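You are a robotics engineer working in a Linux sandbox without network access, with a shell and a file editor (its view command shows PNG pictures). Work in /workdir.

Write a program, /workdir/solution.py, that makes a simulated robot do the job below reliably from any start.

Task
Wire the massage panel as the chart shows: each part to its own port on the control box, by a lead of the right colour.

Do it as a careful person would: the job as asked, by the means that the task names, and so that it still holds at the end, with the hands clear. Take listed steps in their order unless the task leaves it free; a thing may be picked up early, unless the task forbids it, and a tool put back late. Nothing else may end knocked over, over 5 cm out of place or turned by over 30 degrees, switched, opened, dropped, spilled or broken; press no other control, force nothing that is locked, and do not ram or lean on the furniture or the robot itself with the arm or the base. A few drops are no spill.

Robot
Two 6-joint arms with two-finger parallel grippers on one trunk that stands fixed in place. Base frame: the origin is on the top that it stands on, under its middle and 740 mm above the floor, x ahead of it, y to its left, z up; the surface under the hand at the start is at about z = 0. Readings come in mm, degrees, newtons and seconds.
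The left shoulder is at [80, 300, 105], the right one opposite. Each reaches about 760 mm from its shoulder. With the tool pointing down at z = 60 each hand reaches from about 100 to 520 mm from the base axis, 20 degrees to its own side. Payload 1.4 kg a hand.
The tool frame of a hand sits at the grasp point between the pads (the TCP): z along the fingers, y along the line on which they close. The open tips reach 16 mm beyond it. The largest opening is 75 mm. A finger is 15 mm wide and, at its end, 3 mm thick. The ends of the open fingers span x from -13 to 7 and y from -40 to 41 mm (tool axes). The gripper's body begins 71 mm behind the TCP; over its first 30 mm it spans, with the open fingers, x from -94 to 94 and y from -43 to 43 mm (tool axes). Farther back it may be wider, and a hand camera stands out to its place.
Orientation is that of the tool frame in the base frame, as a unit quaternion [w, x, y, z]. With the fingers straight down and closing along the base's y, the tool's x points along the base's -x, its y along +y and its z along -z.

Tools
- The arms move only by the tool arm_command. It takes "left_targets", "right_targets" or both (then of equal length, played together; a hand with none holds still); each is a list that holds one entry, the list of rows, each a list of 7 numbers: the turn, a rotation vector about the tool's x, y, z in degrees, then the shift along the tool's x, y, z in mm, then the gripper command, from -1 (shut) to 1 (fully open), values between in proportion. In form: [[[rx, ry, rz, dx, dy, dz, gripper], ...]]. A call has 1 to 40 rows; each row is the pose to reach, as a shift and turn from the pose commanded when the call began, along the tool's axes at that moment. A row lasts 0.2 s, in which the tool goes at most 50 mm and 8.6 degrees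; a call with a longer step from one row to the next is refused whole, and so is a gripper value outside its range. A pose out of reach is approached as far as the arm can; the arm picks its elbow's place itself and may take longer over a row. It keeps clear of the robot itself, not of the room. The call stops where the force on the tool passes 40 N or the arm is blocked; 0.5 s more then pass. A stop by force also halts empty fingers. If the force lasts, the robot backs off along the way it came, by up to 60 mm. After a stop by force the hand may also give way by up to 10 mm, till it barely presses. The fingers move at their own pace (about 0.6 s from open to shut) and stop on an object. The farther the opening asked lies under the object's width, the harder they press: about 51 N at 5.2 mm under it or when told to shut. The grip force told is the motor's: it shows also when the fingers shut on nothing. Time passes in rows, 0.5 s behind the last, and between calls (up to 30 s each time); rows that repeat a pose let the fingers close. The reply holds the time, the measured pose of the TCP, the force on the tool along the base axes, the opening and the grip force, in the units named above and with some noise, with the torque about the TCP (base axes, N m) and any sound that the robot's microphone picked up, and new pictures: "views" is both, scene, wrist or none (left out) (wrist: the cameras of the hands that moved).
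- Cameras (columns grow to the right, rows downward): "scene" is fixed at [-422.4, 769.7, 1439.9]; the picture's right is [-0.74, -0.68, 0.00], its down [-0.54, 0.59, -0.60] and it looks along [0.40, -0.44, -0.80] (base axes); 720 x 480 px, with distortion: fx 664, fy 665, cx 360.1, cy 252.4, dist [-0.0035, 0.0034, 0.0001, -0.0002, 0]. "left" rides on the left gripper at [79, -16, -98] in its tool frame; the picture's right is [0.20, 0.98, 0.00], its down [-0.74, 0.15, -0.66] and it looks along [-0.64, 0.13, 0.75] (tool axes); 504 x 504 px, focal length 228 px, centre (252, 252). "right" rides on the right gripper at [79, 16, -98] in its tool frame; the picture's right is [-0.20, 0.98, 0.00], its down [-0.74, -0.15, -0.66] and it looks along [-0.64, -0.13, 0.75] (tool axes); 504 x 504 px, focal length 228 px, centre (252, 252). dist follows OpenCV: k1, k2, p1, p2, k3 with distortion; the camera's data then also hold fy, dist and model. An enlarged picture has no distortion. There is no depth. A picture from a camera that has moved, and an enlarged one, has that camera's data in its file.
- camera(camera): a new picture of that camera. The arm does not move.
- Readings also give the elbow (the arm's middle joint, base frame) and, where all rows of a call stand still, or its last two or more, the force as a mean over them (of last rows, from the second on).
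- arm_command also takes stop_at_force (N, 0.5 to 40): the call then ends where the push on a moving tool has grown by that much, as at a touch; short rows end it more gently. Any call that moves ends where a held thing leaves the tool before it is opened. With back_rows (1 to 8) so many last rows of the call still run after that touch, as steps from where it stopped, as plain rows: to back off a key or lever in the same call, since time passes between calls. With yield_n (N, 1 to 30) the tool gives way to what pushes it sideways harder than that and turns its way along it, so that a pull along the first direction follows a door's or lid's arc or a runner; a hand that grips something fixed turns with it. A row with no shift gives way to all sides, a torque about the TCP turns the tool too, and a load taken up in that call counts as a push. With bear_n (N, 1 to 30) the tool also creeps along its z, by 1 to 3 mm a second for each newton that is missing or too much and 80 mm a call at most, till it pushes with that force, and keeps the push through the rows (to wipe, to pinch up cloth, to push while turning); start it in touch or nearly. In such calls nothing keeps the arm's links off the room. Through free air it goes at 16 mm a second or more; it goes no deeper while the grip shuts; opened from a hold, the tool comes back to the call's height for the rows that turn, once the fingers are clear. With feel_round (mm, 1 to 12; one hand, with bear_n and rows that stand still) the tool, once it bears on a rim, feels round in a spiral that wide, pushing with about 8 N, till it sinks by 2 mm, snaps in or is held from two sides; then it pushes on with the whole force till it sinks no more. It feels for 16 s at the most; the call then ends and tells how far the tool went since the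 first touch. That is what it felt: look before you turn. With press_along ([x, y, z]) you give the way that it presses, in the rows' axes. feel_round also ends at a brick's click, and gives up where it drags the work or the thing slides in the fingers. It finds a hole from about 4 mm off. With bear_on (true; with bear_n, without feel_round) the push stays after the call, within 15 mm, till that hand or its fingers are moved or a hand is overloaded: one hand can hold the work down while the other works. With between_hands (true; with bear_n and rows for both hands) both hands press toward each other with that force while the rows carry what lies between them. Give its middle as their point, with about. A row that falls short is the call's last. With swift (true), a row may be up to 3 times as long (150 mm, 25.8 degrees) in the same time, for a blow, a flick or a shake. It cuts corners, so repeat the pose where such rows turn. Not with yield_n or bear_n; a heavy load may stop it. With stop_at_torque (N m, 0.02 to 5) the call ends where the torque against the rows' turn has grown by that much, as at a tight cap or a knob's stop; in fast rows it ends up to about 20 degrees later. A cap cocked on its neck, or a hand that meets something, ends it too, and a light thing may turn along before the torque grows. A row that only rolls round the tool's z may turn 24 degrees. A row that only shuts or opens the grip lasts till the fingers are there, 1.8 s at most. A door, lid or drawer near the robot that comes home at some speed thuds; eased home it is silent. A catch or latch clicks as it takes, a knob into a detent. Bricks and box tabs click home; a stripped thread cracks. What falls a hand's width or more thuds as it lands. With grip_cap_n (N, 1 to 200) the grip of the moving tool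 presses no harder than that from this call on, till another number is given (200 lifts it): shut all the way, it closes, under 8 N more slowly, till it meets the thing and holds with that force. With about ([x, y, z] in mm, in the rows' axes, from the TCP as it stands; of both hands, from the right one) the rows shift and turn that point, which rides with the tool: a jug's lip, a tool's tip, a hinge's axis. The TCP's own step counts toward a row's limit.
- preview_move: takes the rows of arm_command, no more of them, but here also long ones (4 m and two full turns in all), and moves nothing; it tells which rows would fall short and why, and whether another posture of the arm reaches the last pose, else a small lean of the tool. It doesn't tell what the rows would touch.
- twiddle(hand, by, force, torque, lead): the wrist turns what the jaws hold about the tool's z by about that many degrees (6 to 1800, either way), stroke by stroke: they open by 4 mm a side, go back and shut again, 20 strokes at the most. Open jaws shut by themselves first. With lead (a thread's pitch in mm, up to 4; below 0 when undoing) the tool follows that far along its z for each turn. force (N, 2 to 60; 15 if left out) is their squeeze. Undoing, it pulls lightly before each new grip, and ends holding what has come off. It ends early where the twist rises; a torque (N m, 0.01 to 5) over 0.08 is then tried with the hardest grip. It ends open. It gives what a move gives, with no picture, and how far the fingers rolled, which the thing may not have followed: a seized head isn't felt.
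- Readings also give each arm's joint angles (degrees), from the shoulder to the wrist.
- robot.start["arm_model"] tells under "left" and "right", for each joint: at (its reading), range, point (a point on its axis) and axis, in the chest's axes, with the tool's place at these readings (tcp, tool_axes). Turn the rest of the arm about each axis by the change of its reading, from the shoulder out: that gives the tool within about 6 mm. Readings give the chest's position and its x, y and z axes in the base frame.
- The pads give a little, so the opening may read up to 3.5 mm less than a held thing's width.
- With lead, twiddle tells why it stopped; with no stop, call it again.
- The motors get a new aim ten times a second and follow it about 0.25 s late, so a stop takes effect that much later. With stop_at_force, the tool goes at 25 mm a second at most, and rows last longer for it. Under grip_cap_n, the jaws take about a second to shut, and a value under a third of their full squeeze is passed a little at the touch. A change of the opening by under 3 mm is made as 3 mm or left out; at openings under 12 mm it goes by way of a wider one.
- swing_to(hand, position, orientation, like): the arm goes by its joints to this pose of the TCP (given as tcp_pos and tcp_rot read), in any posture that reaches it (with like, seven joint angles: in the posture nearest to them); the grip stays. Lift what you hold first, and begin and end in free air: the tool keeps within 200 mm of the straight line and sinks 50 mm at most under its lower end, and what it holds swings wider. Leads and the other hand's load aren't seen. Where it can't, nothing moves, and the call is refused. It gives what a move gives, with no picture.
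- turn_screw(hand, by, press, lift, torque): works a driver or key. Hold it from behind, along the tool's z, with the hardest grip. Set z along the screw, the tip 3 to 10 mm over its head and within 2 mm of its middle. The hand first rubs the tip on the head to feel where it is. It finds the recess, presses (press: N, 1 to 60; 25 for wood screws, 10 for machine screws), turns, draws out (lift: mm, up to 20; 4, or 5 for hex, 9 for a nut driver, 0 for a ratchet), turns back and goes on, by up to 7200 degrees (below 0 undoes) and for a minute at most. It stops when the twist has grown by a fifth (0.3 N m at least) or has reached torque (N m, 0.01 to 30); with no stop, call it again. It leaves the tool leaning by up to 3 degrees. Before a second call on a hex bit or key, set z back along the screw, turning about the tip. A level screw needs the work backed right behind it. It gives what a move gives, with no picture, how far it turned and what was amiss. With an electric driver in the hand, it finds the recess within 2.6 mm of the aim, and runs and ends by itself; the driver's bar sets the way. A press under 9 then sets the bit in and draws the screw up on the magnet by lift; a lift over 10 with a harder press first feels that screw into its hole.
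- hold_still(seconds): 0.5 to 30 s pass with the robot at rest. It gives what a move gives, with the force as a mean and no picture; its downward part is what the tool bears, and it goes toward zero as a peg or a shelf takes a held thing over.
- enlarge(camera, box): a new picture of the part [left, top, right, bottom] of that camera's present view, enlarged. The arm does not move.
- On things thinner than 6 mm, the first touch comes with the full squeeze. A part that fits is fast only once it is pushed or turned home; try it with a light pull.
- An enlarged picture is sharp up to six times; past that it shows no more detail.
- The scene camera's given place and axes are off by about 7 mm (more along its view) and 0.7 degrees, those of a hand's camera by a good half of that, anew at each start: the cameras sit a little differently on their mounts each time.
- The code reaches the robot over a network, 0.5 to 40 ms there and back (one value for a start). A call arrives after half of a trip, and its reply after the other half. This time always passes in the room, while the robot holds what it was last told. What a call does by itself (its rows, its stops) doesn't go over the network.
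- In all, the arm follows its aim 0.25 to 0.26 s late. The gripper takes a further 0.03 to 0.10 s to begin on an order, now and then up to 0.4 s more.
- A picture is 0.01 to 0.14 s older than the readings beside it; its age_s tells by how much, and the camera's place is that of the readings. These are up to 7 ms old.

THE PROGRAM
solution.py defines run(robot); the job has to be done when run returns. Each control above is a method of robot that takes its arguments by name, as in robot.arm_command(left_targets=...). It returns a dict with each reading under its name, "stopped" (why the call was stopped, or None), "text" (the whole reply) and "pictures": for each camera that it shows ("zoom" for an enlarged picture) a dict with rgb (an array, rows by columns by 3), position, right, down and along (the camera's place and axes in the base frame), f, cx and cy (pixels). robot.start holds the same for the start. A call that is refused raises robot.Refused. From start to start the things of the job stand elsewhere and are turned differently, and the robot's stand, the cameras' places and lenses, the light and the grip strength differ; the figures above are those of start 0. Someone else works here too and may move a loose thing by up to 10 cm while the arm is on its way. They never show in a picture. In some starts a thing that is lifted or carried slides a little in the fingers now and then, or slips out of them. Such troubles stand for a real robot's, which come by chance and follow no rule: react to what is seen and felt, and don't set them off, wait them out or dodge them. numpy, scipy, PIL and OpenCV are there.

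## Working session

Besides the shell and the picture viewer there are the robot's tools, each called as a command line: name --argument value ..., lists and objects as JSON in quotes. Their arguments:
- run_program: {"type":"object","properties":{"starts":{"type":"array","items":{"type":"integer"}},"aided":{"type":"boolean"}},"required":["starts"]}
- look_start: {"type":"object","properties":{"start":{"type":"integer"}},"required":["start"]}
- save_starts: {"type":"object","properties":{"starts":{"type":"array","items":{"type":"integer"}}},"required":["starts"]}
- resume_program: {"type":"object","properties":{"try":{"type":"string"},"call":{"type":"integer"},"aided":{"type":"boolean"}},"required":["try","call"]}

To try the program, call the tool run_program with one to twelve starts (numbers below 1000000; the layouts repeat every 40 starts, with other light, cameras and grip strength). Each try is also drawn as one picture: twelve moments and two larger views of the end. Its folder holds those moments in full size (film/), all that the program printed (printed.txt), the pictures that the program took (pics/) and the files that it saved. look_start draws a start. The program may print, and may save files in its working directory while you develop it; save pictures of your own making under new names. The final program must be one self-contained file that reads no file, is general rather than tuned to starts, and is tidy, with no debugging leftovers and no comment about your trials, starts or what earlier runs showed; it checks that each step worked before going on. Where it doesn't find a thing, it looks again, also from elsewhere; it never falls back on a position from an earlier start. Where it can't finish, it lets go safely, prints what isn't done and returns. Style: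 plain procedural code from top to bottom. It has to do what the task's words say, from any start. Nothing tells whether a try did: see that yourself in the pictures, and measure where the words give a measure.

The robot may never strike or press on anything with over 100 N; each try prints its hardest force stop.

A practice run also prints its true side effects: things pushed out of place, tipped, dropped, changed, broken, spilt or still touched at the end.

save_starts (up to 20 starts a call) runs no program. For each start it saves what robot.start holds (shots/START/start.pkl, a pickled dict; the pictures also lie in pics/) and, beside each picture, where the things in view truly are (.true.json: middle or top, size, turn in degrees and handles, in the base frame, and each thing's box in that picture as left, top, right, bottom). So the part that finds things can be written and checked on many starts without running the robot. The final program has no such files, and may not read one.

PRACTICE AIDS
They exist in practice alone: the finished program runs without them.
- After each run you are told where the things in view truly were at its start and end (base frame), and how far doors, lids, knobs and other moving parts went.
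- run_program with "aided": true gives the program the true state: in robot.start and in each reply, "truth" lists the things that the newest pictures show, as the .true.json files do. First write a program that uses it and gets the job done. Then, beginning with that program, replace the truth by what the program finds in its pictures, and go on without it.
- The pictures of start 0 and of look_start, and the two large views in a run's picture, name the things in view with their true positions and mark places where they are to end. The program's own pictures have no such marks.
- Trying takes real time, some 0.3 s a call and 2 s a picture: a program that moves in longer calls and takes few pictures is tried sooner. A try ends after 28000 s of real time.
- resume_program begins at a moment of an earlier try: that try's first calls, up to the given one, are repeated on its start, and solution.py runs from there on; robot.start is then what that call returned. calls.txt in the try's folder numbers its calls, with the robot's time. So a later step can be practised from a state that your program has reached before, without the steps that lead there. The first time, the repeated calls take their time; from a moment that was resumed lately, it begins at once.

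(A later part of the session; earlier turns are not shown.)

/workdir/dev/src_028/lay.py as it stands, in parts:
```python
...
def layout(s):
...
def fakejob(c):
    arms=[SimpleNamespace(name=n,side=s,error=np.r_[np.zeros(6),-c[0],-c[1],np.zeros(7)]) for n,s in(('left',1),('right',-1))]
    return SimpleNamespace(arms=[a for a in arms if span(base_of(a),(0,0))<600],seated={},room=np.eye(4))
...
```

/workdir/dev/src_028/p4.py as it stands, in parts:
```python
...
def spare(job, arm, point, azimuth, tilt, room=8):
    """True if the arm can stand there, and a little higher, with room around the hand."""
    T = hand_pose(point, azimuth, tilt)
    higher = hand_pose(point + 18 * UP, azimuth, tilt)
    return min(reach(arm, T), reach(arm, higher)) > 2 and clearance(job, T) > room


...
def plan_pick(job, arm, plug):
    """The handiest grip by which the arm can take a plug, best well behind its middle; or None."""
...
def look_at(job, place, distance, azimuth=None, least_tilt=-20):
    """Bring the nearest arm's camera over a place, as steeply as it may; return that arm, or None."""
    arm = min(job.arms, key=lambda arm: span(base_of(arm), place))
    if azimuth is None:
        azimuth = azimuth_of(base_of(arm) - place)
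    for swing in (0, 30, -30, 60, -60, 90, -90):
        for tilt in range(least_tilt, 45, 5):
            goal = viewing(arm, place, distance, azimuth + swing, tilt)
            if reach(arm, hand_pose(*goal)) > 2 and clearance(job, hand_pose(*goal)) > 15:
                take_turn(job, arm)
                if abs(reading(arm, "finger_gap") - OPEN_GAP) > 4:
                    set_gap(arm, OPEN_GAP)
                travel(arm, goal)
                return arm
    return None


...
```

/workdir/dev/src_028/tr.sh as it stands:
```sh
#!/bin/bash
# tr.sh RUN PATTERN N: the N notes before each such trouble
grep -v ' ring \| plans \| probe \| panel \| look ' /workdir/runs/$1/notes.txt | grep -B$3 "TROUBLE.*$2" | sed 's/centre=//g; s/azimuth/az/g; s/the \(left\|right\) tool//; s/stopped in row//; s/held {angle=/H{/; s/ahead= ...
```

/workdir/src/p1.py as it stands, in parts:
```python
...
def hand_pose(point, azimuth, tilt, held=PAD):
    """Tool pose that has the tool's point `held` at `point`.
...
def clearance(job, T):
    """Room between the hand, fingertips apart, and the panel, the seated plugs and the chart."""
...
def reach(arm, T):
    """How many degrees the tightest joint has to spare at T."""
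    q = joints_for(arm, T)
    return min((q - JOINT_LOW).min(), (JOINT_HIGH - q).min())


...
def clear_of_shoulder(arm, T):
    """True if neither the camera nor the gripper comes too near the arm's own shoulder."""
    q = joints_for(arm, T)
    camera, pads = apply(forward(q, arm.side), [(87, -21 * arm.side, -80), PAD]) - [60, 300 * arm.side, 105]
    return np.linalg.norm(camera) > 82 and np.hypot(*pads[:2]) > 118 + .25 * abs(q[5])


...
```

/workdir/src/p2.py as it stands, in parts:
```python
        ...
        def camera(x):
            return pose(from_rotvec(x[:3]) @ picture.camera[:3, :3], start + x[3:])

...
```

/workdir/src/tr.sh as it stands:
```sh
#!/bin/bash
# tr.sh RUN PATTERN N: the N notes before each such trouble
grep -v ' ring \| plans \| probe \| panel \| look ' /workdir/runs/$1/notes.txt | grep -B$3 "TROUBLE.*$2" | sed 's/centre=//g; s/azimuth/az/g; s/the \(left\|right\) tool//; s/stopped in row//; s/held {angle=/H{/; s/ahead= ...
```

View /workdir/pics/m.png

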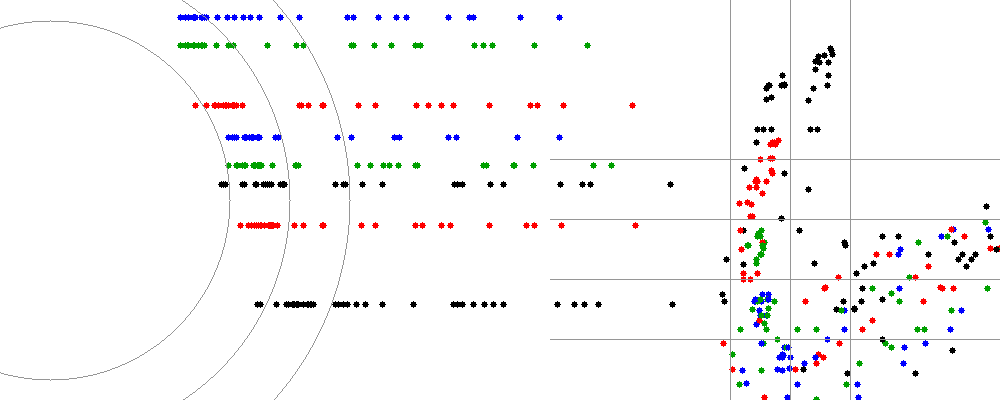

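```bash
cd /workdir/src; python3 - <<'E'
s=open('p1.py').read()
s=s.replace("return np.linalg.norm(camera) > 82 and np.hypot(*pads[:2]) > 118 + .25 * abs(q[5])","return np.linalg.norm(camera) > 82 + .5 * max(-camera[2], 0) and np.hypot(*pads[:2]) > 123 + .33 * abs(q[5])")
open('p1.py','w').write(s)
s=open('p4.py').read()
s=s.replace("""    return min(reach(arm, T), reach(arm, higher)) > 2 and clearance(job, T) > room
""","""    return min(reach(arm, T), reach(arm, higher)) > 2 and clearance(job, T) > room and clear_of_shoulder(arm, T)
""")
s=s.replace("""            if reach(arm, hand_pose(*goal)) > 2 and clearance(job, hand_pose(*goal)) > 15:
""","""            T = hand_pose(*goal)
            if reach(arm, T) > 2 and clearance(job, T) > 15 and clear_of_shoulder(arm, T):
""")
open('p4.py','w').write(s)
E
python3 ev.py 2>&1 | head -2; cat > /tmp/a.py <<'E'
exec(open('/workdir/src/lay.py').read().split("if __name__")[0])
for s in range(30):
    try: c,leads=layout(s)
    except Exception as e: print(s,'?',e); continue
    job=fakejob(c); row=[]
    for col,ends in leads:
        best=[min([g.cost for g in (plan_pick(job,a,e) for e in ends) if g],default=None) for a in job.arms]
        t=col[:3]+':'+'/'.join('-' if b is None else '%d'%b for b in best)
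        if all(b is None for b in best): t+=str([(int(e.centre[0]+c[0]),int(e.centre[1]+c[1]),int(e.azimuth)) for e in ends])
        row.append(t)
    print(s,c,' '.join(row))
E
python3 /tmp/a.py
```

```text
0 []
Traceback (most recent call last):
0 (381, 33) gre:0/- gre:-/0 gre:10/- gre:-/-[(159, -296, 177), (445, -308, 357)] red:0/- blu:-/0
1 (381, 33) gre:0/- gre:-/0 gre:0/- gre:-/0 red:0/-
2 (416, 68) gre:0/- gre:49/0 gre:0/- gre:-/0 red:0/- blu:-/0
3 (416, -3) gre:0/- gre:-/0 gre:0/- gre:-/0 red:0/- blu:-/0
4 (381, 33) gre:0/- gre:-/0 gre:0/- gre:-/0 red:0/- blu:-/0
5 (381, 33) gre:0/- gre:-/0 gre:0/- gre:-/-[(166, -294, 183), (454, -276, 3)] red:0/-
6 (416, 68) gre:0/- gre:69/0 gre:0/- gre:-/0 red:0/-
7 (416, 68) gre:0/- gre:69/0 gre:0/- gre:-/0 red:0/- blu:-/0
8 (381, 33) gre:0/- gre:-/0 gre:0/- gre:-/-[(174, -314, 187), (458, -278, 7)] red:0/- blu:-/0
9 (416, 68) gre:0/- gre:69/0 gre:0/- gre:-/0 red:0/- blu:-/0
10 (381, 33) gre:0/- gre:-/0 gre:10/- gre:-/-[(158, -267, 168), (440, -325, 348)] red:0/- blu:-/0
11 (381, 33) gre:0/- gre:-/0 gre:0/- gre:-/0 red:0/- blu:-/0
12 (381, 33) gre:0/- gre:-/0 gre:0/- gre:-/0 red:-/-[(149, 291, 195), (425, 367, 15)]
13 (381, 33) gre:0/- gre:-/0 gre:0/- gre:-/0 red:0/- blu:-/0
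14 (381, 33) gre:0/- gre:-/0 gre:0/- gre:-/0 red:0/-
15 (416, 68) gre:0/- gre:69/0 gre:10/- gre:-/0 red:0/-
16 (381, 33) gre:0/- gre:-/0 gre:30/- gre:-/0 red:0/- blu:-/0
17 (381, 33) gre:0/- gre:-/0 gre:0/- gre:-/0 red:0/- blu:-/0
18 (381, 33) gre:0/- gre:-/0 gre:0/- gre:-/0 red:0/-
19 (381, 386) gre:0 gre:0 gre:0 gre:0 red:0
20 (381, 33) gre:0/- gre:-/0 gre:0/- gre:-/-[(167, -280, 176), (455, -300, 356)] red:0/-
21 (381, 33) gre:0/- gre:-/0 gre:-/-[(148, 365, 178), (434, 357, 358)] gre:-/0 red:0/- blu:-/0
22 (381, 33) gre:0/- gre:-/0 gre:0/- gre:-/-[(148, -266, 170), (432, -312, 350)] red:0/- blu:-/0
23 (381, 386) gre:0 gre:0 gre:0 gre:0 red:0
24 (416, 68) gre:0/- gre:69/0 gre:0/- gre:-/0 red:0/-
25 (416, 68) gre:0/- gre:69/0 gre:5/- gre:-/0 red:0/-
26 (381, 33) gre:0/- gre:-/0 gre:0/- gre:-/5 red:0/-
27 (381, 33) gre:0/- gre:-/0 gre:0/- gre:-/0 red:5/- blu:-/0
28 (381, 33) gre:0/- gre:-/0 gre:0/- gre:-/-[(166, -311, 188), (450, -267, 8)] red:0/- blu:-/0
29 (381, 33) gre:0/- gre:-/0 gre:-/-[(146, 331, 190), (428, 383, 10)] gre:-/25 red:0/- blu:-/0
```

```bash
cd /workdir/src; ls /workdir/runs | grep 028; grep -h TROUBLE /workdir/runs/028*/notes.txt | cut -d' ' -f3- | sed 's/[0-9.]\+/N/g' | sort | uniq -c | sort -rn; grep -B8 "can't be had" /workdir/runs/028_start23/notes.txt | cut -c1-260; cat piv.py pp.py hop.py
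```

```text
028_start10
028_start11
028_start12
028_start120
028_start23
028_start43
028_start46
028_start59
028_start7
028_start8
028_start85
028_start9
     17 the fingers missed the plug
     10 the plug did not go in
      6 the plug sits badly in the fingers
      5 the plug can't be taken where it was seen
      4 no grey lead is in reach
      2 the free end can't be had
      2 stopped in row N (right hand): the force on the tool passed its limit at N N (the readings are from after the stop); the commanded pose is now the measured one
      1 the fingers missed the seated plug
      1 stopped in row N (left hand): the held thing left the tool; the commanded pose is now the measured one
      1 no red lead is in reach
169    ring (0.3 -0.2 0.0) 0.38
169   hop 1 aim (-0.3 -1.3 -4.6) tip (0.0 -0.0 -3.9) miss (-0.3 5.0) [0.10 -0.70 5.4]
170 [heard: snap]
170   feel (-1.8 0.5 -12.7) [-1.40 -2.7 25.6] True
171   eased (-0.1 0.4 -9.5) [-0.80 -0.50 3.6]
174 ===== HAND 1 t 253.1
178  look left (-10.0 215.0 15.0) [{centre=(-16.2 200.2 5.5) azimuth=71.2 pitch=0.17 roll=0 fit=0.88}]
178 free {centre=(-16.2 200.2 5.5) azimuth=71.2 pitch=0.17 roll=0 fit=0.88} None None
178 TROUBLE the free end can't be had
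import re,sys,glob
for run in sys.argv[1:]:
    L=open(f'/workdir/runs/{run}/notes.txt').read().split('\n'); print('##',run); cur=None; name=''; prev=''
    for i,l in enumerate(L):
        if '=====' in l: name=' '.join(l.split()[2:4])
        m=re.search(r'push (\S+) (\S+) (\S+) (\S+) \[.*\] (\S+)',l)
        h=re.search(r'angle=(\S+) ahead=(\S+) fit=(\S+)} tilt (\S+) \[(\d*)',l)
        if m:
            if cur is None: cur=f'{l.split()[0]} {name} [{prev}]'
            if float(m[1])<10: cur+=f' >{float(m[2]):.0f}({float(m[3]):+.0f})'
        elif h:
            prev=f'{float(h[1]):.0f}:{float(h[4]):.0f}/{h[5]}a{float(h[2]):.0f}f{float(h[3]):.1f}'
            if cur is not None: cur+=(' ' if ' push ' in L[i-1] else ' => ')+prev
        elif cur and ' ring ' in l: pass
        elif cur: print(cur); cur=None
exec(open('/workdir/src/off.py').read())
# pp.py RUN...: second-end sights against the truth
for run in sys.argv[1:]:
    L=load(run); C=L[-1].error[6:9]*[1,1,0]
    for p in L:
        if hasattr(p,'found') and p.tag=='pick' and p.by=='second_end':
            q=p.found[4][0]; e=p.found[1]; T=sorted(p.truth,key=lambda t:span(t['centre']+C,q.centre))[:1]
            side=unit(np.cross(UP,heading(q.azimuth))); d=e.eye-e.centre
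            t=T[0] if T and span(T[0]['centre']+C,q.centre)<25 else None
            print(run[4:],p.call,q.colour,'off-plane %3.0f'%np.degrees(np.arctan2(d@side,d[2])),'first p%3.0f f%.2f'%(e.pitch,e.fit),'then p%3.0f r%s z%.0f f%.2f'%(q.pitch,getattr(q,'roll',''),q.centre[2],q.fit),'true',t and ('z%d'%t['centre'][2],90-t.get('tilt',90) if 'tilt' in t else None))
exec(open('/workdir/src/off.py').read())
import re
rows=[]
for run in sys.argv[1:]:
    L=load(run); N=open(f'/workdir/runs/{run}/notes.txt').read().split('\n'); P={p.call:p for p in L}; cur=[]
    for l in N:
        m=re.match(r'(\d+) +hop (\d) aim \((.*?)\) tip \((.*?)\) miss \((.*?)\)',l)
        if m:
            p=P[int(m[1])]; tip=np.array(m[4].split(),float); miss=np.array(m[5].split(),float)
            if m[2]=='0': floor=tip[2]; cur=[]
            s=min(SOCKETS,key=lambda s:span(s,apply(p.tool,PAD))); d=p.camera[:3,3]-s; w=unit(d*[1,1,0])[:2]; cot=np.hypot(*d[:2])/d[2]
            C=p.error[6:9]*[1,1,0]; t=sorted(p.truth,key=lambda t:np.linalg.norm(t['centre']+C-s-[0,0,21]))[:1]
            t=t[0] if t and span(t[0]['centre']+C,s)<22 and t[0]['centre'][2]>50 else None
            cur.append((int(m[2]),floor-tip[2],miss@w,miss@[-w[1],w[0]],cot,t['centre'][2] if t else np.nan,t['tilt'] if t else np.nan))
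        if ' eased ' in l and cur:
            rows.append((run,l.split()[0],ok,cur)); cur=[]
        if ' feel ' in l: ok=l.endswith('True')
pickle.dump(rows,open('/workdir/dev/hops.pkl','wb'))
A=np.array([r[3][-1] for r in rows if r[2]]); F=np.array([r[3][0] for r in rows])
print(len(rows),'pushes',len(A),'clicked; hop-0 true z',np.nanmean(F[:,5]))
for lo,hi in((-9,.6),(.6,1.2),(1.2,1.8),(1.8,2.4),(2.4,3),(3,9)):
    B=A[(A[:,1]>lo)&(A[:,1]<=hi)]; print('sunk',lo,hi,len(B),'miss along %.1f+-%.1f'%(B[:,2].mean(),B[:,2].std()),'across %.1f+-%.1f'%(B[:,3].mean(),B[:,3].std()),'+sunk*cot %.1f+-%.1f'%((B[:,2]+B[:,1]*B[:,4]).mean(),(B[:,2]+B[:,1]*B[:,4]).std()),'true z %.1f'%np.nanmean(B[:,5]),'cot %.2f'%B[:,4].mean())
print('hops',np.bincount(A[:,0].astype(int)))
for r in rows:
    if not r[2]: print(r[0][4:],r[1],np.array(r[3][-1]).round(1))
```

```bash
cd /workdir/src; for r in /workdir/runs/028*; do r=$(basename $r); grep -q "sits badly" /workdir/runs/$r/notes.txt && { echo "## $r"; ./tr.sh $r "sits badly" 7 130; }; done
```

```text
## 028_start11
274   feel (-0.7 2 -10.6) [-1.20 -1.00 25.5] True
275   eased (1 0.7 -6.9) [-1.30 0.80 6.2]
278 ===== M1 1 t 419.5
282 free {(-20.4 262 5.4) az=118.2 pitch=-0.42 roll=0 f0.85} left {wall=[(68.5 125.1 36.0) 60] az=74.6 tilt=17 cost=16.9}
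284 pick {(-22.3 260.3 10.5) az=111.7 pitch=25.6 roll=0 f0.83} {cost=0.00 point=(-20 254.5 13.5) az=111.7 tilt=-15 gap=28 back=7}
290   gap 10.8 54.2
292   H{50 a17.8 f1.9} tilt 65.2 [90]
292 TROUBLE the plug sits badly in the fingers
## 028_start12
108   H{100 a1.20 f2.2} tilt 70.1 []
112   push 40 0.00 -9.6 2.6 [0.20 3.4 -1.20] 7.6
113   push 27 0.00 -8.4 1.5 [0.30 3.6 0.30] 6.2
114   push 15 0.00 2.6 -1.04 [-1.10 2 1.00] 6.1
116   push 6 0.00 2.5 -0.36 [0.10 0.70 -0.30] 7.0
117   H{19 a-5.6 f2.3} tilt 2.8 []
120   H{21 a-5.2 f2.6} tilt 7.9 []
120 TROUBLE the plug sits badly in the fingers
## 028_start120
278   feel (-1.9 1.2 -11.7) [-0.80 -0.70 24.1] True
279   eased (-0 0.7 -8.2) [-2.2 0.60 6.2]
282 ===== M1 1 t 415.2
286 free {(-19.8 263.2 5.9) az=116.6 pitch=1.6 roll=0 f0.85} left {wall=[(68.5 125.1 36.0) 60] az=74.6 tilt=17 cost=16.9}
288 pick {(-21.6 262.7 7.2) az=113.2 pitch=13.6 roll=0 f0.84} {cost=0.00 point=(-18.9 256.4 8.8) az=113.2 tilt=-15 gap=28 back=7}
294   gap 10.9 50.9
296   H{56 a16.8 f2.0} tilt 70.9 [90]
296 TROUBLE the plug sits badly in the fingers
## 028_start46
295   eased (0.2 1.2 -5.2) [-2 0.10 7.2]
298 ===== M1 1 t 431.8
304  side {(-22.4 265.7 14.7) az=100.6 pitch=38.7 roll=0 f0.83} {(-18.6 264.6 5.9) az=115.8 pitch=5.3 roll=0 f0.76}
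304 free {(-18.6 264.6 5.9) az=115.8 pitch=5.3 roll=0 f0.76} left {wall=[(74 122.8 36.0) 75] az=74.6 tilt=17 cost=22.8}
307 pick {(-20.2 264.7 7.0) az=112 pitch=11.3 roll=0 f0.90} {cost=0.00 point=(-17.6 258.4 8.4) az=112 tilt=-15 gap=28 back=7}
314   gap 10.8 54.4
316   H{60 a16.6 f2.0} tilt 75.3 [90]
316 TROUBLE the plug sits badly in the fingers
## 028_start7
539   H{-2 a11.6 f1.44} tilt 11 [151]
543   hop 0 aim (-0.9 -7.4 -4.5) tip (-0.3 -8.3 -6.2) miss (0.1 8.8) [2.4 -0.20 0.10]
546   hop 1 aim (-0.8 1.3 -10.7) tip (1.3 2 -11.1) miss (-8 -9.1) [0.40 0.50 1.20]
547   feel (-2.2 3.8 -14.5) [-3.7 -6.4 25.5] False
548   feel (-4 3.2 -21.6) [-3 -6.8 29.0] False
549   eased (-0.7 4 -11.5) [-2.7 -1.8 10.2]
551   H{109 a2 f1.9} tilt 115.5 [145]
551 TROUBLE the plug sits badly in the fingers
## 028_start85
115   push 27 0.00 -4.9 0.74 [1.40 4 -1.10] 6.0
116   push 15 0.00 -1.23 0.54 [0.80 3.2 0.50] 5.7
118   push 6 0.00 3.3 0.84 [-0.90 2.3 0.70] 5.4
119   H{17 a-3 f2.3} tilt 1.2 []
122   H{19 a-2.4 f2.7} tilt 6.1 []
122  fitting {cost=0.00 az=-135 tilt=21.0}
125   H{18 a-2.8 f2.5} tilt 2.7 []
125 TROUBLE the plug sits badly in the fingers
```

```bash
cd /workdir; ls shots/12/pics shots/8/pics; python3 -c "
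import cv2,numpy as np
a=[cv2.imread(f'shots/{s}/pics/000_scene.png') for s in (12,8)]
cv2.imwrite('pics/m.png',np.hstack(a))"
```

```text
shots/12/pics:
000_left.json
000_left.png
000_left.true.json
000_right.json
000_right.png
000_right.true.json
000_scene.json
000_scene.png
000_scene.true.json

shots/8/pics:
000_left.json
000_left.png
000_left.true.json
000_right.json
000_right.png
000_right.true.json
000_scene.json
000_scene.png
000_scene.true.json
```

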